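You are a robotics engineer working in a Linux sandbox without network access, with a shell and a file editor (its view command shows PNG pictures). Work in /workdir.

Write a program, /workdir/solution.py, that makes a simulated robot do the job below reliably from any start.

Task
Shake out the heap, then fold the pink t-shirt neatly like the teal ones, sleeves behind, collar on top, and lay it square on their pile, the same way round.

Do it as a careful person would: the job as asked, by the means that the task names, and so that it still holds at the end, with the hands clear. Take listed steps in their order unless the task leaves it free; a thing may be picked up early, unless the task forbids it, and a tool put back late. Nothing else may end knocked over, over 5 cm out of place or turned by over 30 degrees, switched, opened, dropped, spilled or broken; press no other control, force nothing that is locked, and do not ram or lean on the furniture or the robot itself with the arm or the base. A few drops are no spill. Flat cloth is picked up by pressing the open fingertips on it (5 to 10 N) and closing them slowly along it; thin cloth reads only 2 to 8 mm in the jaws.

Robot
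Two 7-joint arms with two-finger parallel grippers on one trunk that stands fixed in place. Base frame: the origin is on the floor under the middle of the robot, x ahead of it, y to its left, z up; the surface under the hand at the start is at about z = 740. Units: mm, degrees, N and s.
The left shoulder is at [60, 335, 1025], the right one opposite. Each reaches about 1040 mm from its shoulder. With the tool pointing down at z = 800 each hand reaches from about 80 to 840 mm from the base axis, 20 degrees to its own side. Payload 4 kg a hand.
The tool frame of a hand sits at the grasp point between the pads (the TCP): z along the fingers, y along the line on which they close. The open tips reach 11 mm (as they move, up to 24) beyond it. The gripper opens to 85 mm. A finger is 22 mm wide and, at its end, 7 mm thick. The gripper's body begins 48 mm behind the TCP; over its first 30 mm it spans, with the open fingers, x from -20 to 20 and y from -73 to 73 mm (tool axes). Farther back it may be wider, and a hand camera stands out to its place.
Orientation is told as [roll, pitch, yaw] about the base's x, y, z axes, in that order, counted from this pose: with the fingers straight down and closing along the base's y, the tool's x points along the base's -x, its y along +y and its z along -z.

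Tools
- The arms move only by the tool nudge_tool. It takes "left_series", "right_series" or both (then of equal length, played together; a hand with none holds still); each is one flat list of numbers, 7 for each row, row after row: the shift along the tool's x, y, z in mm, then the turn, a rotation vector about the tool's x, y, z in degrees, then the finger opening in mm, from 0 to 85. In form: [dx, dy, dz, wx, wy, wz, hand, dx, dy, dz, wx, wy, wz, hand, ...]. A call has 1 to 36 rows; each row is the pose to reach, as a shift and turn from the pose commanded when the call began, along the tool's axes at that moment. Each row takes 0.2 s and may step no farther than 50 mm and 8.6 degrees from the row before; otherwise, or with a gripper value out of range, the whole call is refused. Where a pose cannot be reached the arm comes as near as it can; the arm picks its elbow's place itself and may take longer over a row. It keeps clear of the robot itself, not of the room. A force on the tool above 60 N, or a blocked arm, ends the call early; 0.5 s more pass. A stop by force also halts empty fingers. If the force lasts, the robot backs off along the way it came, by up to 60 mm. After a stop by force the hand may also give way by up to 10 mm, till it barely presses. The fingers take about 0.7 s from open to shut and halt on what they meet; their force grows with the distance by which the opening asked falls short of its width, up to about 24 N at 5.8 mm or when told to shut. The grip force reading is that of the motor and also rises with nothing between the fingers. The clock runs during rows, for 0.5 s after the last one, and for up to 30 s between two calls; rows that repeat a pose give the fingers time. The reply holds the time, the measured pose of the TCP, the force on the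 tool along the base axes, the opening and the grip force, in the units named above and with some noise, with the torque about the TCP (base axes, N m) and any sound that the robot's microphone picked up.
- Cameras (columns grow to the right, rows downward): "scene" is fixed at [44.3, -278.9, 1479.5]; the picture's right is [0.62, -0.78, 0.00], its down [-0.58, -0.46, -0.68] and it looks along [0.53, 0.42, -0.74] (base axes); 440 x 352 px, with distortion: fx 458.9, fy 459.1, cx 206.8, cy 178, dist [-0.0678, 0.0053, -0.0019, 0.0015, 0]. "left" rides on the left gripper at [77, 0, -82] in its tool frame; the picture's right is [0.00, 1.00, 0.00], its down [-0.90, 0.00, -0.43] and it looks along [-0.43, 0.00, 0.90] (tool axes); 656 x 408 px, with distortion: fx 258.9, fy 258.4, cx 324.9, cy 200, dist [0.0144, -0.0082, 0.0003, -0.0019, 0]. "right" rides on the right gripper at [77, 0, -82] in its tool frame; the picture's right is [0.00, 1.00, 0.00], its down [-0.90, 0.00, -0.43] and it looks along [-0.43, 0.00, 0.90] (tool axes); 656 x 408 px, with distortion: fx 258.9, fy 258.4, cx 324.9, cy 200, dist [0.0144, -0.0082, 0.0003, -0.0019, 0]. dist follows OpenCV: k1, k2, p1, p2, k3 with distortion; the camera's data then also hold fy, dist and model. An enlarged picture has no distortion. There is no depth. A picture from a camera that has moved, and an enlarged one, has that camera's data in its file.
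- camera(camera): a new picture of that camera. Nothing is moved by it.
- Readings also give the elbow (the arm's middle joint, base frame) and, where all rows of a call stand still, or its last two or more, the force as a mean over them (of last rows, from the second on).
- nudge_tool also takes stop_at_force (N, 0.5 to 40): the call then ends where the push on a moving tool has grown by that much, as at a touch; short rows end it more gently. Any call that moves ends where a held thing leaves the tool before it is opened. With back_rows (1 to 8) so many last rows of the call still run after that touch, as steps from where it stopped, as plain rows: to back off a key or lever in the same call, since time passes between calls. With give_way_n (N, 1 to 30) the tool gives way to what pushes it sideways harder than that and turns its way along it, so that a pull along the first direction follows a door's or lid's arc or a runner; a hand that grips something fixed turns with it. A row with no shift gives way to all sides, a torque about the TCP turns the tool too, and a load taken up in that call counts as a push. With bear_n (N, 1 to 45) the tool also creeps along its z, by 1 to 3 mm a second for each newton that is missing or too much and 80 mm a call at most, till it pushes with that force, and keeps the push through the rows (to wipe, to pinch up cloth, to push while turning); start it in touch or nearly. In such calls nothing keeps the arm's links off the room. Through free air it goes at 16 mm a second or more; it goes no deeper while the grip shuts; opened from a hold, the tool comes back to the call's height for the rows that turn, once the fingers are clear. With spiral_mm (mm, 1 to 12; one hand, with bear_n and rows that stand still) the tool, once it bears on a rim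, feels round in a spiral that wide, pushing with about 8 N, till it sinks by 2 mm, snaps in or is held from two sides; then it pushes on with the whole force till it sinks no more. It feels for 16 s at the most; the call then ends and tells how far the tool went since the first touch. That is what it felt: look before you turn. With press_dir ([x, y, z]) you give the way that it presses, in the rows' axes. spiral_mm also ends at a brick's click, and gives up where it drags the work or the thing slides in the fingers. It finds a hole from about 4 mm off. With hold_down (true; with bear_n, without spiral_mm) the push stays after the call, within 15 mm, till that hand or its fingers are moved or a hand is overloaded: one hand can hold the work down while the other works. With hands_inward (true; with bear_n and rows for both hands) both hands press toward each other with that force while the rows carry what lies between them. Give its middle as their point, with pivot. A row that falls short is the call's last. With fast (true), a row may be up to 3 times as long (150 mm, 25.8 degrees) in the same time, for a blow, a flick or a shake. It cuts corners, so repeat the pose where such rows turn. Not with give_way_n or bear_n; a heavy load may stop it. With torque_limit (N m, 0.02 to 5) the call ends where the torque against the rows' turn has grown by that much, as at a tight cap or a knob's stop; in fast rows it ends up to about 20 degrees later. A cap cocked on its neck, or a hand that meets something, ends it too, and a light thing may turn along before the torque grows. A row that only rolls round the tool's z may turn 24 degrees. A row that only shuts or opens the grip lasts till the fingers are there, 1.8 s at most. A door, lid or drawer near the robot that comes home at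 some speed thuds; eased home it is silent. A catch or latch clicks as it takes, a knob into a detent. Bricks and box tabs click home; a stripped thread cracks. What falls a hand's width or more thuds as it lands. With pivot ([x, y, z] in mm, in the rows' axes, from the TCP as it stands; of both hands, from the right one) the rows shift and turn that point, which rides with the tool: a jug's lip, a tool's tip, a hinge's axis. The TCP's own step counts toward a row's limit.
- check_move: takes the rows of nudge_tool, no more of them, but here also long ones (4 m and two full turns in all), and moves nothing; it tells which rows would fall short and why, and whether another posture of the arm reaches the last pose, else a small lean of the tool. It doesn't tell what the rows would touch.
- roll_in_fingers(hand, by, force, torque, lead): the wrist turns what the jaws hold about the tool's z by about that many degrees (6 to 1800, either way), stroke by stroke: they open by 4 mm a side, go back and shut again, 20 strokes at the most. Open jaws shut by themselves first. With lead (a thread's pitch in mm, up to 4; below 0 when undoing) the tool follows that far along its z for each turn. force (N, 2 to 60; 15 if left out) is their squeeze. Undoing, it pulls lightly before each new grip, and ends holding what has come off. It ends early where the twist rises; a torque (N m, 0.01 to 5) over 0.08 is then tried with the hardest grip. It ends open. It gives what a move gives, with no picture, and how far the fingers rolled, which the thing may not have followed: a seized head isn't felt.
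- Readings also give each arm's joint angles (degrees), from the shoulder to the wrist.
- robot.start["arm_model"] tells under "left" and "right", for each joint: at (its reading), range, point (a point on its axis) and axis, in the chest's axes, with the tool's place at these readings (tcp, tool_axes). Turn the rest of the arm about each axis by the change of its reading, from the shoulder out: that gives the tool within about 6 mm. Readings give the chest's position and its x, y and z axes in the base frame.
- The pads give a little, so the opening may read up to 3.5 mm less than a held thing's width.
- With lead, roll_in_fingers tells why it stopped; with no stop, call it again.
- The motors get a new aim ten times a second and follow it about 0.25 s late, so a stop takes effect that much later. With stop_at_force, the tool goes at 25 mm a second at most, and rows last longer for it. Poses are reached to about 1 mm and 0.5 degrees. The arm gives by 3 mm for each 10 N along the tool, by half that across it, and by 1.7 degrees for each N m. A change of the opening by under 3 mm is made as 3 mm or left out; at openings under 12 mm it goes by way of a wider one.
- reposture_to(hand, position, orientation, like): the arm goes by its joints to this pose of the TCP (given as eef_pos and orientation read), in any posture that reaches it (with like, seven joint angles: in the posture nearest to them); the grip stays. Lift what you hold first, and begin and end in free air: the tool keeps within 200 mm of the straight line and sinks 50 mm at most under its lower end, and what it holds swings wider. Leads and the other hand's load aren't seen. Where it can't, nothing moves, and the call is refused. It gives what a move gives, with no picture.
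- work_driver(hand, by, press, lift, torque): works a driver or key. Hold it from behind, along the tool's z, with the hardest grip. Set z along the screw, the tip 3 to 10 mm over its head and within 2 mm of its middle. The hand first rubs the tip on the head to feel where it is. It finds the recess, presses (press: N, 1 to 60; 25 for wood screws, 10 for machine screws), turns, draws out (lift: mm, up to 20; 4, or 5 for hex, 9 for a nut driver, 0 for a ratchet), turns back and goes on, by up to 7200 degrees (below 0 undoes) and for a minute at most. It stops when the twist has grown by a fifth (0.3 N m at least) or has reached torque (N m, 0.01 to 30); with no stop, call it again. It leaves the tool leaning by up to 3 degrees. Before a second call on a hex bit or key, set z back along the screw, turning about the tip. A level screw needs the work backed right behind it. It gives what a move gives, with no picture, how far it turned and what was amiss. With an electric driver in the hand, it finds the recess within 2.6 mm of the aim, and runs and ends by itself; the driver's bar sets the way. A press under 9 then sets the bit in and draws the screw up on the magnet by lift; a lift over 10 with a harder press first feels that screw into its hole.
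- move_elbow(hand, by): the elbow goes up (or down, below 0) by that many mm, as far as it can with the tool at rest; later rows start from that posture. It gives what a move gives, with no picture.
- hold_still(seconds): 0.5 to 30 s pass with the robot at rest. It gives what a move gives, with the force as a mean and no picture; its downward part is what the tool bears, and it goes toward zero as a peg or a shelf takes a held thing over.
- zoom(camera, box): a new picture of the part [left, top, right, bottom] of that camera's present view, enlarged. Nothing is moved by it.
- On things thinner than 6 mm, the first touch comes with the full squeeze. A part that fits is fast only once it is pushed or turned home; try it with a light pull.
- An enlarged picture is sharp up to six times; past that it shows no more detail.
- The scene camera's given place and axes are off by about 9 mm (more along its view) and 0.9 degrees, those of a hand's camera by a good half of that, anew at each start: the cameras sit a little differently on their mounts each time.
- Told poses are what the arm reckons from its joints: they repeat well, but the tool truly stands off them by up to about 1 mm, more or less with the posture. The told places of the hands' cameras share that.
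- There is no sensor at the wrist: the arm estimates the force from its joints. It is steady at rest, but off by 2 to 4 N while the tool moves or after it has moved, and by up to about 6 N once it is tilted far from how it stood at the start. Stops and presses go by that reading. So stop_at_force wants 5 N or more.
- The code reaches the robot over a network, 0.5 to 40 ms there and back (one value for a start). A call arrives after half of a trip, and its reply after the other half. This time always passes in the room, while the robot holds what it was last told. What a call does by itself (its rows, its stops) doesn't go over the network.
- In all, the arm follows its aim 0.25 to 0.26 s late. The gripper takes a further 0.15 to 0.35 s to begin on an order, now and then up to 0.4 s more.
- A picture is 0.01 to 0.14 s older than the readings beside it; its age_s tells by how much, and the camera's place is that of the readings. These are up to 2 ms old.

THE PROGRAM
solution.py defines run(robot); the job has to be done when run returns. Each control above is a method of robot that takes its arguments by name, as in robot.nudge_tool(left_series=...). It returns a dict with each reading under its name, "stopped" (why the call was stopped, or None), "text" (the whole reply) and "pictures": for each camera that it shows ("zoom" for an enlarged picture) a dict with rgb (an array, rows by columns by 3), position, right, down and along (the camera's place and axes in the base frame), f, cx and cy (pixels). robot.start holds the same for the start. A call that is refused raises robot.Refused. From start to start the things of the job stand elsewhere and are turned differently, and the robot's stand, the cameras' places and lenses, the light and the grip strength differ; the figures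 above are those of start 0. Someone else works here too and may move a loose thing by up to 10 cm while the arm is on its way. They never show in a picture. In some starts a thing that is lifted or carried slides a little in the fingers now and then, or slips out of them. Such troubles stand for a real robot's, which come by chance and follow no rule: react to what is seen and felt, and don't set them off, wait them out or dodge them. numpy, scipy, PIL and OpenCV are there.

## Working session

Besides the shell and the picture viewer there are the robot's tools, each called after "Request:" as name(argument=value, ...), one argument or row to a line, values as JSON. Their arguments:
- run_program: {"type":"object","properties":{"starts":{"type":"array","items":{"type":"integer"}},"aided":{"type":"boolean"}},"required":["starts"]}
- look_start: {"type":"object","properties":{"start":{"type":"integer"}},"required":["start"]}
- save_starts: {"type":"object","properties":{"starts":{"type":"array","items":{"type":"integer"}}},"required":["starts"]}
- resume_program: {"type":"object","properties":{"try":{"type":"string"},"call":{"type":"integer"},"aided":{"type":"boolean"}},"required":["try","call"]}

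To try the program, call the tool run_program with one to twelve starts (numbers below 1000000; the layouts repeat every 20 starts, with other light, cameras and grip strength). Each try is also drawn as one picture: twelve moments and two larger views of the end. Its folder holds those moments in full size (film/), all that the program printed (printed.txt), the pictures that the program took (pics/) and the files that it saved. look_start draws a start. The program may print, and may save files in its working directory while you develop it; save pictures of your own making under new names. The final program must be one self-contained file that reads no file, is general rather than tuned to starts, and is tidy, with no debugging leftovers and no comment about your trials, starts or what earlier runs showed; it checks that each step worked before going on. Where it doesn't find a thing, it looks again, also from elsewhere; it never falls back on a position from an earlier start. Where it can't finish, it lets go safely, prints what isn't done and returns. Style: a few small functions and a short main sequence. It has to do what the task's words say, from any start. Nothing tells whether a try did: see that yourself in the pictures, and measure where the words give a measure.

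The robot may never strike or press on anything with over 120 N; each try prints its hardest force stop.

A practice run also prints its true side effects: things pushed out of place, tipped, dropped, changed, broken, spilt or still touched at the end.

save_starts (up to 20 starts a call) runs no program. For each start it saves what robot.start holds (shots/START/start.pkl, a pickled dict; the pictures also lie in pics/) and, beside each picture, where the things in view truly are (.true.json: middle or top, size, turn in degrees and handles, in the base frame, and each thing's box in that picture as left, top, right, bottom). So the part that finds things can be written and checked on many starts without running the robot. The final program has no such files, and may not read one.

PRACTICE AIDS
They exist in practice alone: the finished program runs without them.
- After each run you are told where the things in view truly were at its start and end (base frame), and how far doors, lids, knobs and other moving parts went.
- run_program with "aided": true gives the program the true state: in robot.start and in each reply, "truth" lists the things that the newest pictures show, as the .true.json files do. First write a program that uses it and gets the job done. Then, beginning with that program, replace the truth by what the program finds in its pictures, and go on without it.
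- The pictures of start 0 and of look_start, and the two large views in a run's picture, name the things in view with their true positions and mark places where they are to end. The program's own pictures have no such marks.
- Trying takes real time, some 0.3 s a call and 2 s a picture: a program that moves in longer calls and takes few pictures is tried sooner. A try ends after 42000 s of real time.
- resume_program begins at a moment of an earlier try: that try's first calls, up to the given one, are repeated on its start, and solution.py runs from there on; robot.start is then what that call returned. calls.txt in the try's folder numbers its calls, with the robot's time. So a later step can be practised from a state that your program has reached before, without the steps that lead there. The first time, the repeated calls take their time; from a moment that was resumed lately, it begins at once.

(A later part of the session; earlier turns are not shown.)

View /workdir/view/a.png

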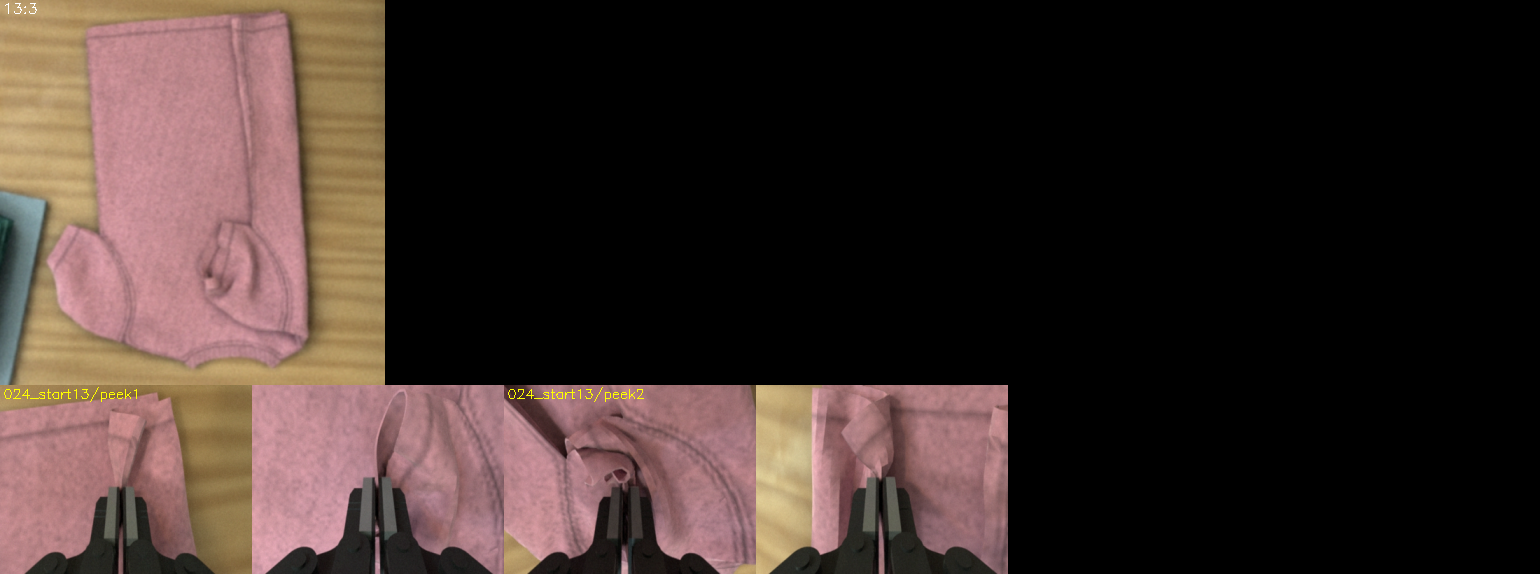

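```bash
cd /workdir && wc -l src/* && cat src/a_arms.py
```

```text
  207 src/a_arms.py
  180 src/b_see.py
  127 src/c_shape.py
  180 src/d_hands.py
  118 src/e_shake.py
  118 src/f_fold.py
   19 src/g_main.py
   95 src/z_debug.py
 1044 total
"""Shakes out the pink t-shirt, folds it like the teal ones and lays it on their pile."""
import itertools
from contextlib import suppress

import cv2
import numpy as np
from numpy.linalg import norm
from scipy import ndimage
from scipy.optimize import least_squares
from scipy.spatial.transform import Rotation as Rot

HANDS = ("left", "right")
SIDE = {"left": 1, "right": -1}
OTHER = {"left": "right", "right": "left"}
POSE = ("x", "y", "z", "yaw", "pitch", "roll", "grip")
DOWN = np.diag([-1.0, 1.0, -1.0])
UPPER_ARM, FOREARM, WRIST = 421.0, 314.0, 310.0
TABLE, PILE_TOP, TALLEST = 740.0, 790.0, 825.0


class Setback(Exception):
    """A step did not go as planned."""


class NoRoom(Setback):
    """A hand cannot get to a place."""


# ---------------------------------------------------------------- geometry

def unit(v):
    return np.asarray(v, float) / max(norm(v), 1e-9)


def heading(v):
    return np.degrees(np.arctan2(v[1], v[0]))


def towards(angle):
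    return np.stack([np.cos(np.radians(angle)), np.sin(np.radians(angle))], -1)


def left_of(v):
    return v[..., ::-1] * [-1, 1]


def wrapped(angle):
    return (angle + 180) % 360 - 180


def at(p, z, **more):
    return dict(x=p[0], y=p[1], z=z, **more)


def rot(yaw=0.0, pitch=0.0, roll=0.0):
    return Rot.from_euler("xyz", [roll, pitch, yaw], degrees=True).as_matrix() @ DOWN


def angle_between(a, b):
    return np.degrees(np.arccos(np.clip((np.trace(a.T @ b) - 1) / 2, -1, 1)))


# ---------------------------------------------------------------- arms

def from_shoulder(hand, p):
    return np.asarray(p[:3], float) - [60, 335 * SIDE[hand], 1025]


def strain(d, axes):
    """1 where a pose is too far from the shoulder, -1 where it is too near, and 0 where the arm reaches it."""
    w = d - WRIST * axes[:, 2]
    n = norm(w)
    elbow = np.arccos(np.clip((n * n + FOREARM ** 2 - UPPER_ARM ** 2) / (2 * n * FOREARM), -1, 1))
    return -1 if n < 296 else int(n > 708 or np.degrees(np.arccos(w @ axes[:, 2] / n) - elbow) > 98)


def attitude(hand, pose):
    """The tool's axes for a pose, tipped to or from the shoulder as far as reach demands."""
    d, axes = from_shoulder(hand, pose), rot(*pose[3:6])
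    way = strain(d, axes)
    if not way:
        return axes
    hinge, low, high = way * unit([d[1], -d[0], 0]), 0.0, 80.0 if way > 0 else 35.0
    for _ in range(9):
        mid = (low + high) / 2
        low, high = (mid, high) if strain(d, Rot.from_rotvec(hinge * mid, degrees=True).as_matrix() @ axes) == way else (low, mid)
    return Rot.from_rotvec(hinge * high, degrees=True).as_matrix() @ axes


def ball_joint(rotation):
    a, b, c = rotation.as_euler("ZYZ", degrees=True).tolist()
    return (a, b, c) if abs(a) < 100 else (wrapped(a + 180), -b, wrapped(c + 180))


def elbow_up(hand, position, axes):
    """Joint angles that reach a pose with the elbow straight above the line from shoulder to wrist."""
    mirror = np.diag([1.0, SIDE[hand], 1.0])
    axes = mirror @ axes @ mirror
    w = mirror @ from_shoulder(hand, position) - WRIST * axes[:, 2]
    n = np.clip(norm(w), 250, 725)
    rise = np.arccos((n * n + UPPER_ARM ** 2 - FOREARM ** 2) / (2 * n * UPPER_ARM))
    bend = np.arccos((n * n - UPPER_ARM ** 2 - FOREARM ** 2) / (2 * FOREARM * UPPER_ARM))
    swing, slope = np.arctan2(w[1], w[0]), np.arccos(unit(w)[2]) - rise
    wrist = Rot.from_euler("ZY", [swing, slope + bend]).inv() * Rot.from_matrix(axes @ np.diag([-1, -1, 1]))
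    return [*np.degrees([-swing, slope, 0, bend]).tolist(), *ball_joint(wrist)]


class Arms:
    """Moves the hands through absolute poses, each made of the parts named in POSE."""

    def __init__(self, robot):
        self.robot, self.read = robot, robot.start
        self.pose, self.axes = {}, {}
        for h in HANDS:
            width = self.read[h + "_gripper_width"]
            self.pose[h] = np.array([0, 0, 0, 160 * SIDE[h], 0, 0, 0.0 if width < 15 else min(85.0, width)])
            self.sync(h)

    def measured(self, h):
        return np.array(self.read[h + "_eef_pos"], float), rot(*self.read[h + "_orientation"][::-1])

    def sync(self, h):
        roll, pitch, yaw = self.read[h + "_orientation"]
        self.pose[h][:3], self.axes[h] = self.measured(h)
        self.pose[h][3:6] = self.pose[h][3] + wrapped(yaw - self.pose[h][3]), pitch, roll

    def holds(self, h):
        return self.pose[h][6] == 0 and self.read[h + "_gripper_width"] > 1.0

    def place(self, h, **key):
        """Brings an empty hand to a pose in free air, with its elbow up."""
        pose = np.array([key.get(k, v) for k, v in zip(POSE, self.pose[h])], float)
        axes = attitude(h, pose)
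        angles = Rot.from_matrix(axes @ DOWN).as_euler("xyz", degrees=True)
        try:
            self.read = self.robot.reposture_to(hand=h, position=pose[:3].tolist(), orientation=angles.tolist(),
                                                like=elbow_up(h, pose, axes))
        except self.robot.Refused as why:
            raise Setback(why)
        self.pose[h][3] = pose[3]
        self.sync(h)
        if norm(self.pose[h][:3] - pose[:3]) > 15:
            raise Setback(self.read["stopped"] or "the hand did not arrive")
        self.pose[h], self.axes[h] = np.append(pose[:6], self.pose[h][6]), axes

    def route(self, keys, step):
        hands = [h for h in HANDS if any(h in key for key in keys)]
        rows = [{h: (self.pose[h], self.axes[h]) for h in hands}]
        for key in keys:
            first = {h: rows[-1][h][0] for h in hands}
            last = {h: np.array([key.get(h, {}).get(k, v) for k, v in zip(POSE, first[h])], float) for h in hands}
            fewest = int(np.ceil(max(1, *[norm((last[h] - first[h])[:3]) / step for h in hands])))
            for n in range(fewest, fewest + 60):
                part = [{h: first[h] + (last[h] - first[h]) * (i + 1) / n for h in hands} for i in range(n)]
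                part = [{h: (p, attitude(h, p)) for h, p in row.items()} for row in part]
                turns = [angle_between(a[h][1], b[h][1]) for a, b in zip(rows[-1:] + part, part) for h in hands]
                if max(turns) < (24 if step > 50 else 8.4):
                    break
            rows += part
        return rows[1:]

    def series(self, h, rows):
        origin, axes = self.pose[h][:3], self.axes[h]
        return [float(v) for p, r in (row[h] for row in rows) for v in (
            *axes.T @ (p[:3] - origin), *Rot.from_matrix(axes.T @ r).as_rotvec(degrees=True), np.clip(p[6], 0, 85))]

    def go(self, *keys, step=45.0, **options):
        """Runs through keys ({hand: {part of POSE: value}}); a step over 50 mm a row makes a fast move."""
        rows, holding = self.route(keys, step), [h for h in HANDS if self.holds(h)]
        for part in (rows[i:i + 36] for i in range(0, len(rows), 36)):
            try:
                self.read = self.robot.nudge_tool(**{h + "_series": self.series(h, part) for h in part[0]},
                                                  **options, **({"fast": True} if step > 50 else {}))
            except self.robot.Refused as why:
                raise Setback(why)
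            stopped, short = self.read["stopped"], False
            for h, (pose, axes) in part[-1].items():
                self.pose[h], self.axes[h] = pose.copy(), axes
                position, true_axes = self.measured(h)
                short |= norm(position - pose[:3]) > 15 or angle_between(true_axes, axes) > 5
            if stopped or short or "out of reach" in self.read["text"]:
                for h in part[0]:
                    self.sync(h)
            if any(self.pose[h][6] == 0 and not self.holds(h) for h in holding):
                raise Setback("the shirt slipped from a hand")
            if stopped or short:
                if "stop_at_force" in options:
                    return
                raise Setback(stopped) if stopped else NoRoom("a hand did not arrive")


def park(arms, hands=HANDS):
    """Takes empty hands up and apart, each as far as the other arm lets it, and then to their own sides."""
    middle = (arms.pose["left"][1] + arms.pose["right"][1]) / 2
    hands = sorted(hands, key=lambda h: arms.pose[h][0])
    low = [h for h in hands[::-1] if arms.pose[h][2] < 1000]
    for h in low * 3:
        x, y, z, yaw = arms.pose[h][:4]
        aside = at((x, SIDE[h] * max(SIDE[h] * y, min(SIDE[h] * middle + 190, 280))), 960, yaw=SIDE[h] * np.clip(SIDE[h] * yaw, 70, 220))
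        if h in low:
            with suppress(NoRoom):
                arms.go(*[{h: dict(z=880)}] * int(z < 860), {h: aside}, step=120)
                low.remove(h)
    for h in hands:
        spot = at((470, 430 if h == "left" else -290), 1040, yaw=180 * SIDE[h], pitch=0, roll=0)
        if norm(arms.pose[h][:6] - list(spot.values())) > 1:
            arms.place(h, **spot)
```

```bash
cd /workdir && cat src/f_fold.py src/g_main.py
```

```text
# ---------------------------------------------------------------- folding and stacking

def turn_over(arms, moves):
    """Carries the held edge over a peak and lets it slide out; moves is {hand: (shift, height at the end, tilt of the jaws)}."""
    keys = [{} for _ in range(18)]
    for h, (shift, height, tilt) in moves.items():
        (yaw, pitch, roll), length, way = arms.pose[h][3:6], norm(shift), np.append(unit(shift), 0)
        tip, last_roll = arms.pose[h][:3] + 24 * arms.axes[h][:, 2], -tilt * np.sign(arms.axes[h][:, 1] @ way)
        swing, peak = wrapped(2 * (yaw + 90 - heading(shift))) / 2, max(length / 2, 68)
        path = [(peak * t ** 1.4, (peak - 4) * t, 0, 0) for t in np.linspace(0, 1, 7)[1:]]
        path += [(peak + (length - peak) * t, peak - 4 + (height + 4 - peak) * t, 0, t) for t in np.linspace(0, 1, 7)[1:]]
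        path += [(length + on, height + up, 22, min(1, 1.5 - up / 60)) for on, up in ((0.5, 1), (1, 2), (3, 4), (16, 14), (32, 42), (34, 90))]
        for key, (on, up, grip, turned) in zip(keys, path):
            angles = dict(yaw=yaw - 1.6 * swing * min(on / length, 1), pitch=pitch, roll=roll + turned * (last_roll - roll))
            p = tip + on * way + [0, 0, up] - 24 * rot(**angles)[:, 2]
            key[h] = at(p, p[2], grip=grip, **angles)
    arms.go(*keys[:12], step=49)
    peek(arms)
    arms.go(*keys[12:], step=49)


def fold_side(arms, eye, cloth, frame, side, width):
    """Folds one side with its sleeve onto the back, along a line half of `width` from the middle."""
    outward = side * frame.left
    near = "left" if outward[1] > 0 else "right"
    for deeper in sorted(itertools.product((0, 10, 20, 30, 45), (0, 10, 20)), key=sum):
        grips, moves = {}, {}
        for h, along, depth, crease, height, tilt in ((near, SLEEVE_END, 22 + deeper[0], width / 2 + 4, 18, 0),
                                                      (OTHER[near], 55, 22 + deeper[1], width / 2 - 2, 15, 20)):
            out = to_edge(cloth, frame((along, 0)), outward) - depth
            grips[h], moves[h] = (frame((along, side * out)), outward), (-2 * (out - crease) * outward, height, tilt)
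        try:
            grips = with_stances(eye, grips, 42, 72)
        except NoRoom:
            continue
        scoop(arms, grips, 42)
        return turn_over(arms, moves)
    raise Setback("there is no room to fold a side")


def check_sides(eye, frame, folded, width):
    """Looks at the shirt again and checks the creases on the folded sides; gives its view and its frame."""
    cloth, points = eye.shirt(frame((300, 0))), pattern(*BODY)
    points = points[np.all([side * points[:, 1] < width / 2 - 15 for side in folded], axis=0)]
    frame, misfit = fit_outline(cloth.depth, points, [frame])
    edges = [to_edge(cloth, frame((along, 0)), side * frame.left) for side in folded for along in range(30, 390, 25)]
    print("NOTE sides", misfit, np.array(edges))
    if misfit > 0.45 or max(abs(np.array(edges) - width / 2)) > 22:
        print("a side did not fold straight")
    return cloth, frame


def side_by_side(middle, outward, half_width, turn, yaw, pitch):
    """Grips on either side of `middle` for hands that face along `turn` and mirror each other."""
    return {h: (middle + SIDE[h] * half_width * towards(turn + 90), outward, turn + SIDE[h] * yaw, pitch) for h in HANDS}


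def across_strip(cloth, frame, along):
    """The middle of the folded strip at `along`, and half of its width there."""
    left, right = (to_edge(cloth, frame((along, 0)), side * frame.left) for side in (1, -1))
    return frame((along, (left - right) / 2)), (left + right) / 2


def fold_in_half(arms, cloth, frame):
    """Lays the shoulders on the hem, which brings the collar on top; gives the frame at the hem's middle."""
    along = 200 + to_edge(cloth, frame((200, 0)), frame.ahead) - 40
    (shoulders, half_width), (hem, _) = across_strip(cloth, frame, along), across_strip(cloth, frame, 16)
    turn = wrapped(frame.turn + 180)
    scoop(arms, side_by_side(shoulders, frame.ahead, half_width - 23, turn, 270, -8), 58, 4)
    turn_over(arms, {h: (hem - shoulders, 18, 0) for h in HANDS})
    return Frame(hem - 16 * frame.ahead, turn)


def check_packet(cloth, turn, size):
    """Checks that the folded shirt is square, face up and of the given size; gives the frame at its middle and its size."""
    box, own_size = box_of(cloth, turn)
    stray = (abs(box.local(cloth.outline)) - own_size / 2).max()
    print("NOTE packet", box.origin, box.turn, own_size, size, stray, cloth.area / own_size.prod())
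    if not cloth.face_up or max(abs(own_size - size)) > 22 or stray > 14 or cloth.area < 0.88 * own_size.prod():
        print("the shirt is not folded neatly")
    return box, own_size


def fold(arms, eye, cloth, frame, size):
    """Folds the flat shirt to the given size; gives where the packet should lie."""
    for folded in ([1], [1, -1]):
        fold_side(arms, eye, cloth, frame, folded[-1], size[1])
        cloth, frame = check_sides(eye, frame, folded, size[1])
    return fold_in_half(arms, cloth, frame)


def carry_packet(arms, box, along, level, goal, goal_level):
    """Lifts the folded shirt by its collar's end and lays it down with its middle at `goal`."""
    scoop(arms, side_by_side(box((along, 0)), box.ahead, 62, box.turn, 90, 36), 80, 8, level)
    peek(arms)
    middle, turn, width = span(arms)
    arms.go(*[abreast(arms, middle - back * box.ahead, level + z, turn, width) for back, z in ((30, 120), (90, 185), (150, 220))])
    way = [(-207, 160), (-192, 145), (-102, 135), (-42, 100), (-10, 60), (0, 41)]
    keys = [abreast(arms, goal((along + 12 + ahead, 0)), goal_level + z, goal.turn, width) for ahead, z in way]
    for h in HANDS:
        keys[0][h].update(roll=0, z=PILE_TOP + 165)
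    arms.go(keys[0])
    arms.go(*keys[1:])
    peek(arms)
    let_go(arms, HANDS, goal.ahead, 35)


def stack(arms, eye, hem, pile, size):
    """Lays the folded shirt square on the pile, and again if it has not come to lie there."""
    pile, _ = box_of(eye.pile(pile.origin), pile.turn)
    box, own_size = check_packet(eye.shirt(hem((-90, 0)), TABLE + 12), hem.turn, size)
    print("NOTE pile", pile.origin, pile.turn)
    carry_packet(arms, box, box.local(hem.origin)[0] - 44, TABLE, pile, PILE_TOP)
    cloth = eye.shirt(pile.origin, PILE_TOP + 10)
    box, own_size = check_packet(cloth, pile.turn, size)
    print("NOTE placed", pile.local(box.origin), box.turn - pile.turn)


def run(robot):
    arms = Arms(robot)
    eye = Eye(arms)
    park(arms, ["right"])
    eye.calibrate()
    pile, size = box_of(eye.pile(OVERVIEW + [0, 330]), 0)
    print("NOTE pile", pile.origin, pile.turn, size)
    for attempt in range(1):
        try:
            cloth, frame = shake_out(arms, eye)
            packet = fold(arms, eye, cloth, frame, size)
            stack(arms, eye, packet, pile, size)
            break
        except Setback as why:
            print("SETBACK", why)
            put_down(arms, eye)
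    park(arms)
```

```bash
cd /workdir && cat src/d_hands.py
```

```text
# ---------------------------------------------------------------- taking hold and letting go

HAND_BULK = np.array([(0, 0, -60), (62, 0, -82), (0, 0, -150), (0, 0, -230), (0, 0, -310)])


def finger_length(opening):
    return np.interp(opening, (0, 30, 50, 70, 85), (23.7, 23.3, 20.9, 16, 11))


def has_room(eye, place, axes, opening):
    """Whether a hand with its fingertips on the table stays clear of the things round it."""
    fingers = [(side * x, opening / 2 + y, z) for side in (-1, 1) for x, y, z in ((11, 8, 22), (12, 26, -8), (20, 32, -45))]
    parts = mirrored(fingers + [(102, 25, -62)]) @ axes.T + [*place, 0] - axes[:, 2] * finger_length(opening)
    room = np.minimum(sample(eye.room, parts[:, :2]) + np.interp(parts[:, 2], (12, 20, 58, 60), (0, 12, 12, 999)), sample(eye.headroom, parts[:, :2]))
    return parts[-1, 2] > 35 and room[parts[:, 2] < TALLEST - TABLE + 10].min() > 10


def stances(eye, hand, inner, outward, opening, most_twist, liked_yaw):
    """The stances in which a hand can close its jaws about along `outward` with both tips level, with their costs and bulk."""
    found = []
    for swing, pitch, flip in itertools.product(range(-60, 61, 10), range(-42, 43, 6), (-90, 90)):
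        yaw = 140 * SIDE[hand] + wrapped(heading(outward) + swing + flip - 140 * SIDE[hand])
        axes, middle = rot(yaw, pitch), inner + towards(heading(outward) + swing) * opening / 2
        place = [*middle, TABLE] - 24 * axes[:, 2]
        if (not any(strain(from_shoulder(hand, place) * k, axes) for k in (0.98, 1.008))
                and has_room(eye, middle, axes, opening) and abs(elbow_up(hand, place, axes)[6]) < most_twist):
            cost = abs(swing) + abs(pitch) / 3 + abs(yaw - liked_yaw) / 8
            found.append((cost, (inner, outward, yaw, pitch), place + HAND_BULK @ axes.T))
    return sorted(found, key=lambda stance: stance[0])[:60]


def with_stances(eye, grips, opening, most_twist=145):
    """Adds the best yaw and pitch to each grip ({hand: (place of the inner finger, outward direction)})."""
    turn = wrapped(heading(grips["left"][0] - grips["right"][0]) - 90) if len(grips) == 2 else None
    options = [stances(eye, h, *grip, opening, most_twist, 180 * SIDE[h] if turn is None else turn + 90 * SIDE[h]) for h, grip in grips.items()]
    for choice in sorted(itertools.product(*options), key=lambda choice: sum(stance[0] for stance in choice)):
        if turn is None or norm(choice[0][2][:, None] - choice[1][2], axis=-1).min() > 112:
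            return {h: stance[1] for h, stance in zip(grips, choice)}
    raise NoRoom("the hands have no room to take hold")


def scoop_path(inner, outward, yaw, pitch, opening, level, thickness):
    """Poses in which one finger rests on the cloth at `inner` while the other sweeps the edge up against it."""
    side = np.sign(rot(yaw)[:2, 1] @ outward)
    roll = -side * np.degrees(np.arcsin(thickness / opening))
    axes = rot(yaw, pitch, roll)
    grips = opening * np.array([1, 1, 0.8, 0.6, 0.4, 0.2, 0, 0, 0])
    path = []
    for i, (lagging, grip) in enumerate(zip(grips, grips[1:])):
        resting, sweeping = (axes @ [0, k * side * lagging / 2, finger_length(lagging)] for k in (-1, 1))
        z = level - 1.5 - sweeping[2] + 10 * abs(np.sin(np.radians(pitch))) + 0.6 * thickness * (1 - lagging / opening) ** 2
        path.append(at(inner - resting[:2], z, yaw=yaw + 0.7 * (i % 2), pitch=pitch, roll=roll, grip=grip))
    return path


def scoop(arms, grips, opening, thickness=0.0, level=TABLE):
    """Takes hold of the cloth; grips is {hand: (place of the inner finger, outward direction, yaw, pitch)}."""
    paths = {h: scoop_path(*grip, opening, level, thickness) for h, grip in grips.items()}
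    park(arms, [h for h in HANDS if len(grips) == 2 or h not in grips])
    for h in sorted(paths, key=lambda h: -paths[h][0]["x"]):
        arms.place(h, **{**paths[h][0], "z": 930})
    arms.go({h: {**path[0], "z": level + 125} for h, path in paths.items()}, step=120)
    arms.go({h: {**path[0], "z": path[0]["z"] + 15} for h, path in paths.items()},
            *[dict(zip(paths, keys)) for keys in zip(*paths.values())])
    if not all(arms.holds(h) for h in grips):
        raise Setback("the jaws closed on nothing")


def let_go(arms, hands, ahead, opening=24):
    """Opens the hands and wipes them off forward, so that the edge they held falls flat."""
    start = {h: arms.pose[h].copy() for h in hands}
    arms.go(*[{h: at(start[h][:2] + s * ahead, start[h][2] + z, grip=opening) for h in hands}
              for s, z in ((1, 1), (2, 2), (4, 4), (20, 12), (34, 45), (34, 90))])


def span(arms):
    """Middle, turn and length of the line from the right hand to the left."""
    left, right = (arms.pose[h][:2] for h in HANDS)
    return (left + right) / 2, wrapped(heading(left - right) - 90), norm(left - right)


def abreast(arms, middle, z, turn, width, upright=False):
    """Both hands side by side, facing along `turn`; they turn with the line between them."""
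    key = {}
    for h in HANDS:
        yaw = SIDE[h] * np.clip(SIDE[h] * (arms.pose[h][3] + turn - span(arms)[1]), 30, 235)
        key[h] = at(middle + SIDE[h] * left_of(towards(turn)) * width / 2, z, yaw=yaw)
        if upright:
            camera_inward = max(np.sin(np.radians(SIDE[h] * (yaw - turn))), 0)
            key[h].update(pitch=camera_inward * max(280 - width, 0) / 4, roll=0)
    return key


def roomiest(eye, shape, xs, ys, turns, liking):
    """The frame in which the points of shape (ahead, left, room wanted) lack the least room."""
    x, y, turn = (v.reshape(-1, 1) for v in np.meshgrid(xs, ys, turns))
    ahead, left, wanted = np.transpose(shape)
    origin, d = np.stack([x, y], -1), towards(turn)
    lack = np.maximum(wanted - sample(eye.room, origin + ahead[:, None] * d + left[:, None] * left_of(d)), 0)
    best = np.argmin((lack ** 2).sum(1) + liking(x, y, turn)[:, 0])
    return Frame(origin[best, 0], float(turn[best, 0]))


# ---------------------------------------------------------------- shaking and laying down

def hand_track(width):
    """Where the hands come low as they lay the shirt down, with the room that they want there."""
    return mirrored([(ahead, width / 2, 50) for ahead in range(-35, 150, 30)])


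def lay_down(arms, eye, stance, end, width, way):
    """Draws the hanging shirt along `way` (ahead of `end`, height) onto the table; gives where the hands let go."""
    low = np.clip(950 - 4 * sample(eye.room, end(hand_track(width)[:, :2])).min(), 774, 880)
    keys = [stance(end((ahead, 0)), max(z, low)) for ahead, z in way + [(170, 900), (45, 800), (0, 0)]]
    arms.go(keys[0], step=100)
    arms.go(*keys[1:], step=100)
    let_go(arms, list(keys[0]), -end.ahead)
    return [np.array([pose["x"], pose["y"]]) for pose in keys[-1].values()]


def trail_out(arms, eye, hand):
    """Shakes the shirt from one hand and draws it out on the table, its lowest corner farthest."""
    strip = [*hand_track(0), *mirrored([(ahead, 70, 25) for ahead in range(100, 560, 70)])]
    end = roomiest(eye, strip, range(320, 420, 20), range(-300, 60, 20), range(0, 50, 5),
                   lambda x, y, turn: (x - 320) * 3 + (turn - 30) ** 2 / 2 + abs(y + 180))
    top = np.array([560, end.origin[1] + 140])
    arms.go({hand: dict(z=max(arms.pose[hand][2], 900))}, {hand: at(top, 1320, yaw=180 * SIDE[hand], pitch=0, roll=0)},
            *[{hand: at(top - s * end.ahead, 1320 - s)} for s in (70, 0, 70, 0)], step=120)
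    return lay_down(arms, eye, lambda p, z: {hand: at(p, z)}, end, 0, [(540, 1295), (290, 1080)])


def shake_between_hands(arms):
    """Lifts the shirt with both hands, pulls it taut between them and shakes it; gives the hands' distance."""
    (start, turn, width), middle, height = span(arms), np.array([520, -20]), 1200
    arms.go(abreast(arms, start, 870, turn, width * 0.97), abreast(arms, start * 0.8 + middle * 0.2, 940, turn * 0.6, width * 0.95),
            abreast(arms, middle, height, 0, width * 0.95, upright=True), step=100)
    arms.go(abreast(arms, middle, height, 0, 540), stop_at_force=5)
    taut = span(arms)[2]
    arms.go(*[abreast(arms, middle + [s, 0], height - s, 0, taut - 24) for s in (0, 45, -20, 45, -20, 0)], step=140)
    return taut - 12


def spread_out(arms, eye, hold):
    """Shakes the shirt from two hands and lays it out, with room for what comes after that kind of hold."""
    width = shake_between_hands(arms)
    if hold == "turn":
        way = [(200, 1195), (190, 1000)]
        end = roomiest(eye, [*hand_track(width), *mirrored([(200, 170, 20)])], range(470, 640, 20), range(-40, 140, 20), [-88],
                       lambda x, y, turn: (x - 470) + abs(y - 40))
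    else:
        way = [(470, 1195), (450, 1135)]
        shape = {"tips": [(ahead, min(width / 2, 185), 20) for ahead in (110, 220, 330)],
                 "hem": [(120, 157, 15), (250, 190, 15), (330, 215, 15), (380, 130, 40)],
                 "shoulders": [(30, 245, 45), (120, 200, 15), (250, 162, 20), (360, 162, 65)]}[hold]
        end = roomiest(eye, [*hand_track(width), *mirrored(shape)], range(360 if hold == "shoulders" else 335, 400, 10),
                       range(-200, 120, 10), range(-18, 25, 3), lambda x, y, turn: 4 * x + turn ** 2 + y ** 2 / 40)
    return lay_down(arms, eye, lambda p, z: abreast(arms, p, z, end.turn, width), end, width, way)


def put_down(arms, eye):
    """After a setback: lays down whatever is still held, and parks the hands; gives where it was let go."""
    for attempt in range(4):
        try:
            holding = [h for h in HANDS if arms.holds(h)]
            if attempt == 0 and holding and arms.pose[holding[-1]][2] > 900:
                arms.go(*[{OTHER[holding[-1]]: dict(grip=40)}] * 3)
                park(arms, [OTHER[holding[-1]]])
                return trail_out(arms, eye, holding[-1])
            if attempt < 2 and holding:
                arms.go({h: dict(z=min(arms.pose[h][2], 880)) for h in holding})
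            arms.go(*[{h: dict(grip=30) for h in HANDS}] * 3)
            for h in HANDS if attempt else ():
                arms.place(h, z=max(arms.pose[h][2], 930))
            park(arms)
            break
        except Setback as why:
            print("While letting go:", why)
    return []
```

```bash
cd /workdir && cat src/b_see.py src/c_shape.py
```

```text
# ---------------------------------------------------------------- seeing

CORNER = np.array([980.0, 680.0])
GRID = np.stack(np.meshgrid(np.arange(CORNER[0], 150, -1), np.arange(CORNER[1], -600, -1), indexing="ij"), -1).astype(np.float32)
OVERVIEW = np.array([400.0, 0.0])


def project(pic, xy, z):
    d = np.concatenate([xy, np.full_like(xy[..., :1], z)], -1) - np.float32(pic["position"])
    x, y, depth = (d @ np.float32(pic[k]) for k in ("right", "down", "along"))
    x, y = x / np.maximum(depth, 1), y / np.maximum(depth, 1)
    k1, k2, p1, p2, _ = pic.get("dist", np.zeros(5))
    r = np.minimum(x * x + y * y, 3)
    s = 1 + k1 * r + k2 * r * r
    u = pic["f"] * (x * s + 2 * p1 * x * y + p2 * (r + 2 * x * x)) + pic["cx"]
    v = pic.get("fy", pic["f"]) * (y * s + p1 * (r + 2 * y * y) + 2 * p2 * x * y) + pic["cy"]
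    return np.float32(u), np.float32(v)


def from_above(pic, z):
    """The picture laid on the level z, at 1 mm a pixel, with GRID as its places."""
    return cv2.remap(pic["rgb"], *project(pic, GRID, z), cv2.INTER_LINEAR)


def sample(image, xy):
    xy = np.asarray(xy)
    values = ndimage.map_coordinates(image, (CORNER - xy.reshape(-1, 2)).T, order=1, mode="nearest", output=np.float32)
    return values.reshape(xy.shape[:-1])


def window(image, centre, half):
    i, j = np.round(CORNER - centre).astype(int)
    return image[max(i - half, 0):i + half + 1, max(j - half, 0):j + half + 1]


def blurred(image, sigma):
    return cv2.GaussianBlur(image.astype(np.float32), (0, 0), sigma)


def opened(mask, size):
    disc = cv2.getStructuringElement(cv2.MORPH_ELLIPSE, (size, size))
    return cv2.morphologyEx(mask.astype(np.uint8), cv2.MORPH_OPEN, disc) > 0


def largest(mask):
    n, labels, stats, _ = cv2.connectedComponentsWithStats(mask.astype(np.uint8))
    return labels == 1 + np.argmax(stats[1:, 4]) if n > 1 else mask


def depth_in(mask):
    """For each place, how far it lies inside the mask; below zero outside."""
    inside, outside = (cv2.distanceTransform(m.astype(np.uint8), cv2.DIST_L2, 5) for m in (mask, ~mask))
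    return np.minimum(inside, 999) - np.minimum(outside, 999)


def outline_of(mask):
    contour = max(cv2.findContours(mask.astype(np.uint8), cv2.RETR_EXTERNAL, cv2.CHAIN_APPROX_NONE)[0], key=len)
    return CORNER - contour[:, 0, ::-1]


def colours(rgb, wood_tone=None):
    """Masks of the colours that matter, judged against the tone of the table's wood, and that tone."""
    c = np.log(blurred(rgb, 1.2) + 3)
    tone = np.stack([c[..., 0] - c[..., 1], c[..., 2] - c[..., 1], c[..., 1]], -1)
    if wood_tone is None:
        wood_tone = np.median(tone[(tone[..., 0] > 0.1) & (tone[..., 1] < -0.15) & (rgb.max(-1) > 40)], 0)
    red, blue, light = np.moveaxis(tone - wood_tone, -1, 0)
    return dict(wood=(abs(red) < 0.17) & (abs(blue + 0.04) < 0.23) & (light > -1.1),
                pink=(red > -0.03) & (blue > 0.22) & (light > -1.6),
                purple=(red > -0.2) & (blue > 0.72) & (light > -2.2),
                green=(red < -0.3) & (blue < 0.2) & (light > -1.5),
                teal=(red < -0.52) & (abs(blue - 0.33) < 0.15) & (light > -0.6)), wood_tone


def displacement(first, second, centre, half, reach, z):
    """How much farther the second picture sees the things round `centre` than the first does."""
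    a, b = (cv2.cvtColor(from_above(p, z), cv2.COLOR_RGB2GRAY) for p in (first, second))
    match = cv2.matchTemplate(window(b, centre, half + reach), window(a, centre, half), cv2.TM_CCOEFF_NORMED)
    return reach - np.array(np.unravel_index(match.argmax(), match.shape))


def image_plane(pic):
    return np.array([pic["right"], pic["down"]]).T


class Cloth:
    """A shirt as seen from above."""

    def __init__(self, rgb, mask, masks):
        self.mask = mask
        self.motif, self.leaf = (largest(opened(masks[k], 5) & mask) for k in ("purple", "green"))
        self.face_up = self.motif.sum() > 300
        self.area, self.centre = mask.sum(), GRID[mask].mean(0, dtype=float)
        self.light = np.log(rgb.mean(-1, dtype=np.float32) + 3)
        self.depth = depth_in(mask)
        self.outline = outline_of(mask)


class Eye:
    """The left hand's camera, and what it has learnt about the free room on the table."""

    def __init__(self, arms):
        self.arms, self.error = arms, np.zeros(2)
        self.taken = np.zeros((2, *GRID.shape[:2]), bool)
        self.table = self.room = self.headroom = None

    def hover(self, spot, yaw=180):
        park(self.arms, HANDS if self.arms.pose["left"][2] < 1000 else ["right"])
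        spot = np.clip(spot, [380, -160], [660, 500])
        self.arms.place("left", **at(spot + 41 * towards(yaw), 1245, yaw=yaw, pitch=22, roll=0))
        self.arms.go({"left": dict(grip=85)})

    def picture(self, box=None):
        robot = self.arms.robot
        pic = robot.zoom(camera="left", box=box)["pictures"]["zoom"] if box else robot.camera(camera="left")["pictures"]["left"]
        return {**pic, "position": pic["position"] + image_plane(pic) @ self.error}

    def calibrate(self):
        """Finds the shift of the camera on its mount that makes two views, a quarter turn apart, agree."""
        views = []
        for yaw in (90, 180):
            self.hover(OVERVIEW + [40, 0], yaw)
            views.append(self.picture([160, 20, 490, 300]))
        seen = displacement(*views, np.array(views[0]["position"][:2]), 130, 28, TABLE)
        if abs(seen).max() < 28:
            self.error = np.linalg.solve((image_plane(views[0]) - image_plane(views[1]))[:2], seen)

    def survey(self, spot):
        """Takes a wide picture and renews the maps of the distance to any thing (room) and to tall things (headroom)."""
        self.hover(spot)
        wide = self.picture()
        in_view = {**wide, "rgb": np.full_like(wide["rgb"], 255)}
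        in_view["rgb"][250:] = 0
        masks, tone = colours(from_above(wide, TABLE))
        hull = cv2.convexHull(cv2.findNonZero(opened(masks["wood"], 41).astype(np.uint8)))
        self.table = cv2.fillConvexPoly(np.zeros(GRID.shape[:2], np.uint8), hull, 1) > 0
        for level, z in enumerate((TABLE, TALLEST)):
            masks = colours(from_above(wide, z), tone)[0]
            things = opened(~opened(masks["wood"], 9), 15)
            if z == TALLEST:
                things &= (depth_in(self.taken[0]) > -12) & (depth_in(opened(masks["teal"], 31)) < -75)
            seen = (from_above(in_view, z)[..., 0] == 255) & (depth_in(self.shirt_in(masks)) < -12)
            self.taken[level] = np.where(seen, things, self.taken[level])
        beyond_near_edge = GRID[..., 0] > GRID[self.table][:, 0].min() + 50
        self.room, self.headroom = (depth_in(~(taken & beyond_near_edge)) for taken in (self.taken.any(0), self.taken[1]))
        return wide, tone

    def shirt_in(self, masks):
        pink = largest(opened((masks["pink"] | masks["purple"]) & self.table, 5))
        leaf = opened(masks["green"], 5) & (depth_in(pink) > -15)
        return ndimage.binary_fill_holes(pink | leaf)

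    def pile_in(self, masks):
        return ndimage.binary_fill_holes(largest(opened(masks["teal"] & self.table, 7)))

    def find(self, pick, spot, z):
        """What `pick` makes of the colours at the level z, seen from above `spot` first and from elsewhere if need be."""
        spots = [spot, OVERVIEW, OVERVIEW + [0, 330], OVERVIEW + [0, -160], OVERVIEW + [200, 150]]
        for attempt in range(8):
            wide, tone = self.survey(spots[0])
            mask = pick(colours(from_above(wide, z), tone)[0])
            if mask.sum() < 9000:
                spots = spots[1:] or [OVERVIEW]
            elif abs(GRID[mask][:, 1].mean() - spots[0][1]) > 130 and attempt < 7:
                spots.insert(0, np.array([spots[0][0], GRID[mask][:, 1].mean()]))
            else:
                u, v = project(wide, outline_of(mask), z)
                box = np.clip([u.min() - 14, v.min() - 14, u.max() + 14, v.max() + 14], 0, [655, 407] * 2)
                rgb = from_above(self.picture([int(b) for b in box]), z)
                masks = colours(rgb, tone)[0]
                return Cloth(rgb, pick(masks), masks)
        raise Setback("a shirt is not in sight")

    def shirt(self, spot=OVERVIEW, z=TABLE + 5):
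        return self.find(self.shirt_in, spot, z)

    def pile(self, spot):
        return self.find(self.pile_in, spot, PILE_TOP - 14)


# ---------------------------------------------------------------- reading the shirt's shape

# Half of the flat shirt's outline, as (distance from the hem, distance from the middle line).
PATTERN = dict(hem=[(0, 0), (0, 150)], side=[(12, 162), (245, 162)], sleeve=[(390, 148), (374, 190), (335, 240)],
               shoulder=[(391, 145), (410, 98), (430, 62)], neck=[(433, 44), (424, 25), (422, 0)])
BODY = ("hem", "side", "shoulder", "neck")
SLEEVE_END, MOTIF_FROM_HEM, MOTIF_SLANT = 305, 290, 10


class Frame:
    """Places on the table, counted from an origin: first along `turn`, then to the left of it."""

    def __init__(self, origin, turn):
        self.origin, self.turn = np.asarray(origin, float), wrapped(turn)
        self.ahead, self.left = towards(turn), towards(turn + 90)

    def __call__(self, points):
        return self.origin + np.asarray(points, float) @ [self.ahead, self.left]

    def local(self, places):
        return (places - self.origin) @ np.transpose([self.ahead, self.left])


def mirrored(points):
    return np.array([(ahead, side * left, *rest) for ahead, left, *rest in points for side in (-1, 1)])


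def pattern(*names):
    """Points along the named parts of the pattern, on both sides."""
    lines = [line for name in names for line in zip(PATTERN[name], PATTERN[name][1:])]
    return mirrored(np.concatenate([np.linspace(a, b, int(norm(np.subtract(a, b)) / 12) + 2) for a, b in lines]))


def fit_outline(depth, points, guesses, softnesses=(40, 10)):
    """The frame that lays the points best on an outline, and their mean misfit from 0 to 1."""
    def misfit(v, soft):
        d = sample(depth, Frame(v[:2], v[2])(points))
        return d / np.hypot(d, soft)

    def slopes(v, soft):
        return np.stack([(misfit(v + s, soft) - misfit(v - s, soft)) / (2 * s.sum()) for s in np.diag([1.5, 1.5, 0.4])], 1)

    fits = []
    for guess in guesses:
        v = [*guess.origin, guess.turn]
        for soft in softnesses:
            fit = least_squares(misfit, v, slopes, x_scale=(4, 4, 1), args=(soft,), max_nfev=25)
            v = fit.x
        fits.append((Frame(v[:2], v[2]), 2 * fit.cost / len(points)))
    return min(fits, key=lambda f: f[1])


def frame_by_collar(cloth):
    """The shirt's frame, from the hem's middle toward the collar, if collar and shoulders show in the outline."""
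    points, line = pattern("neck", "neck", "shoulder"), cloth.outline
    guesses = []
    for neck, a, b in zip(line[::6], np.roll(line, 120, 0)[::6], np.roll(line, -120, 0)[::6]):
        guesses += [Frame(neck - 422 * towards(turn), turn) for turn in heading(a - b) + np.array([-90, 90])]
    guesses = [g for g in guesses if sample(cloth.depth, g([(340, 0)])) > 40]
    guesses.sort(key=lambda g: np.minimum(abs(sample(cloth.depth, g(points))), 25).mean())
    frame, misfit = fit_outline(cloth.depth, points, guesses[:8] or [Frame(cloth.centre, 0)], (15, 6))
    return frame if misfit < 0.2 else None


def frame_by_body(cloth):
    """The shirt's frame, if most of its outline is that of the flat shirt."""
    guesses = [Frame(cloth.centre - 225 * towards(turn), turn) for turn in range(0, 360, 30)]
    frame, misfit = fit_outline(cloth.depth, pattern(*BODY), guesses)
    return frame if misfit < 0.3 and cloth.area > 125000 else None


def frame_by_motif(cloth):
    """The shirt's frame, roughly, if all of the motif on its chest shows."""
    if cloth.area > 92000 and cloth.motif.sum() > 1300 and cloth.leaf.sum() > 100:
        motif = GRID[cloth.motif].mean(0)
        turn = heading(GRID[cloth.leaf].mean(0) - motif) + MOTIF_SLANT
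        return Frame(motif - MOTIF_FROM_HEM * towards(turn), turn)


def to_edge(cloth, start, direction):
    return np.argmax(sample(cloth.depth, start + np.arange(500)[:, None] * direction) < 0)


def ready_to_fold(cloth, frame, slack):
    """Whether the shirt lies flat on its face, collar toward the robot and sleeves out."""
    sleeves = min(to_edge(cloth, frame((SLEEVE_END, 0)), side * frame.left) for side in (-1, 1))
    return (not cloth.face_up and abs(frame.turn) > 148 and sleeves > max(215 - 10 * slack, 175)
            and abs(sample(cloth.depth, frame(pattern(*BODY)))).max() < min(9 + slack, 15))


def box_of(cloth, turn):
    """The rectangle round a folded shirt: a frame at its middle, within 45 degrees of `turn`, and its length and width."""
    body = GRID[cloth.mask][::5]
    boxes = [(frame, np.percentile(frame.local(body), (1.5, 98.5), axis=0))
             for frame in (Frame(cloth.centre, turn + t) for t in np.arange(-45, 45, 0.5))]
    frame = min(boxes, key=lambda box: np.prod(box[1][1] - box[1][0]))[0]
    low, high = np.percentile(frame.local(body), (0.2, 99.8), axis=0)
    return Frame(frame((low + high) / 2), frame.turn), high - low + 4


def tips_of(cloth):
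    """The corners of the outline, as (place, outward direction, bluntness)."""
    blunt = sample(blurred(cloth.mask, 16), cloth.outline)
    corners = (blunt == ndimage.minimum_filter1d(blunt, 51, mode="wrap")) & (blunt < 0.45)
    body = GRID[cloth.mask]
    return [(p, unit(p - body[norm(body - p, axis=1) < 40].mean(0)), b) for p, b in zip(cloth.outline[corners], blunt[corners])]


def stitched(cloth, p, q):
    """How much of the edge from p to q has the hem's line of stitches just inside it."""
    inward = unit(left_of(p - q))
    inward *= np.sign(inward @ (cloth.centre - p))
    line = np.linspace(p, q, 250)[20:-20]
    bulge = ndimage.gaussian_filter1d(sample(cloth.depth, line), 6)
    band = sample(cloth.light, line[:, None] + (np.arange(7, 26) - bulge[:, None])[..., None] * inward)
    band = ndimage.gaussian_filter(band, (7, 0.8))
    ridge = (np.minimum(band[:, :-8], band[:, 8:]) - band[:, 4:-4]).max(1)
    return np.mean(ridge > 0.075) if abs(bulge).max() < 32 else 0


def find_hem(cloth):
    """The two corners between which the hem shows, or None."""
    pairs = [(a, b) for a, b in itertools.combinations(tips_of(cloth), 2) if 200 < norm(a[0] - b[0]) < 335]
    scores = [norm(a[0] - b[0]) * (2 * stitched(cloth, a[0], b[0]) - 1) for a, b in pairs]
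    return list(pairs[np.argmax(scores)]) if max(scores, default=0) > 125 else None
```

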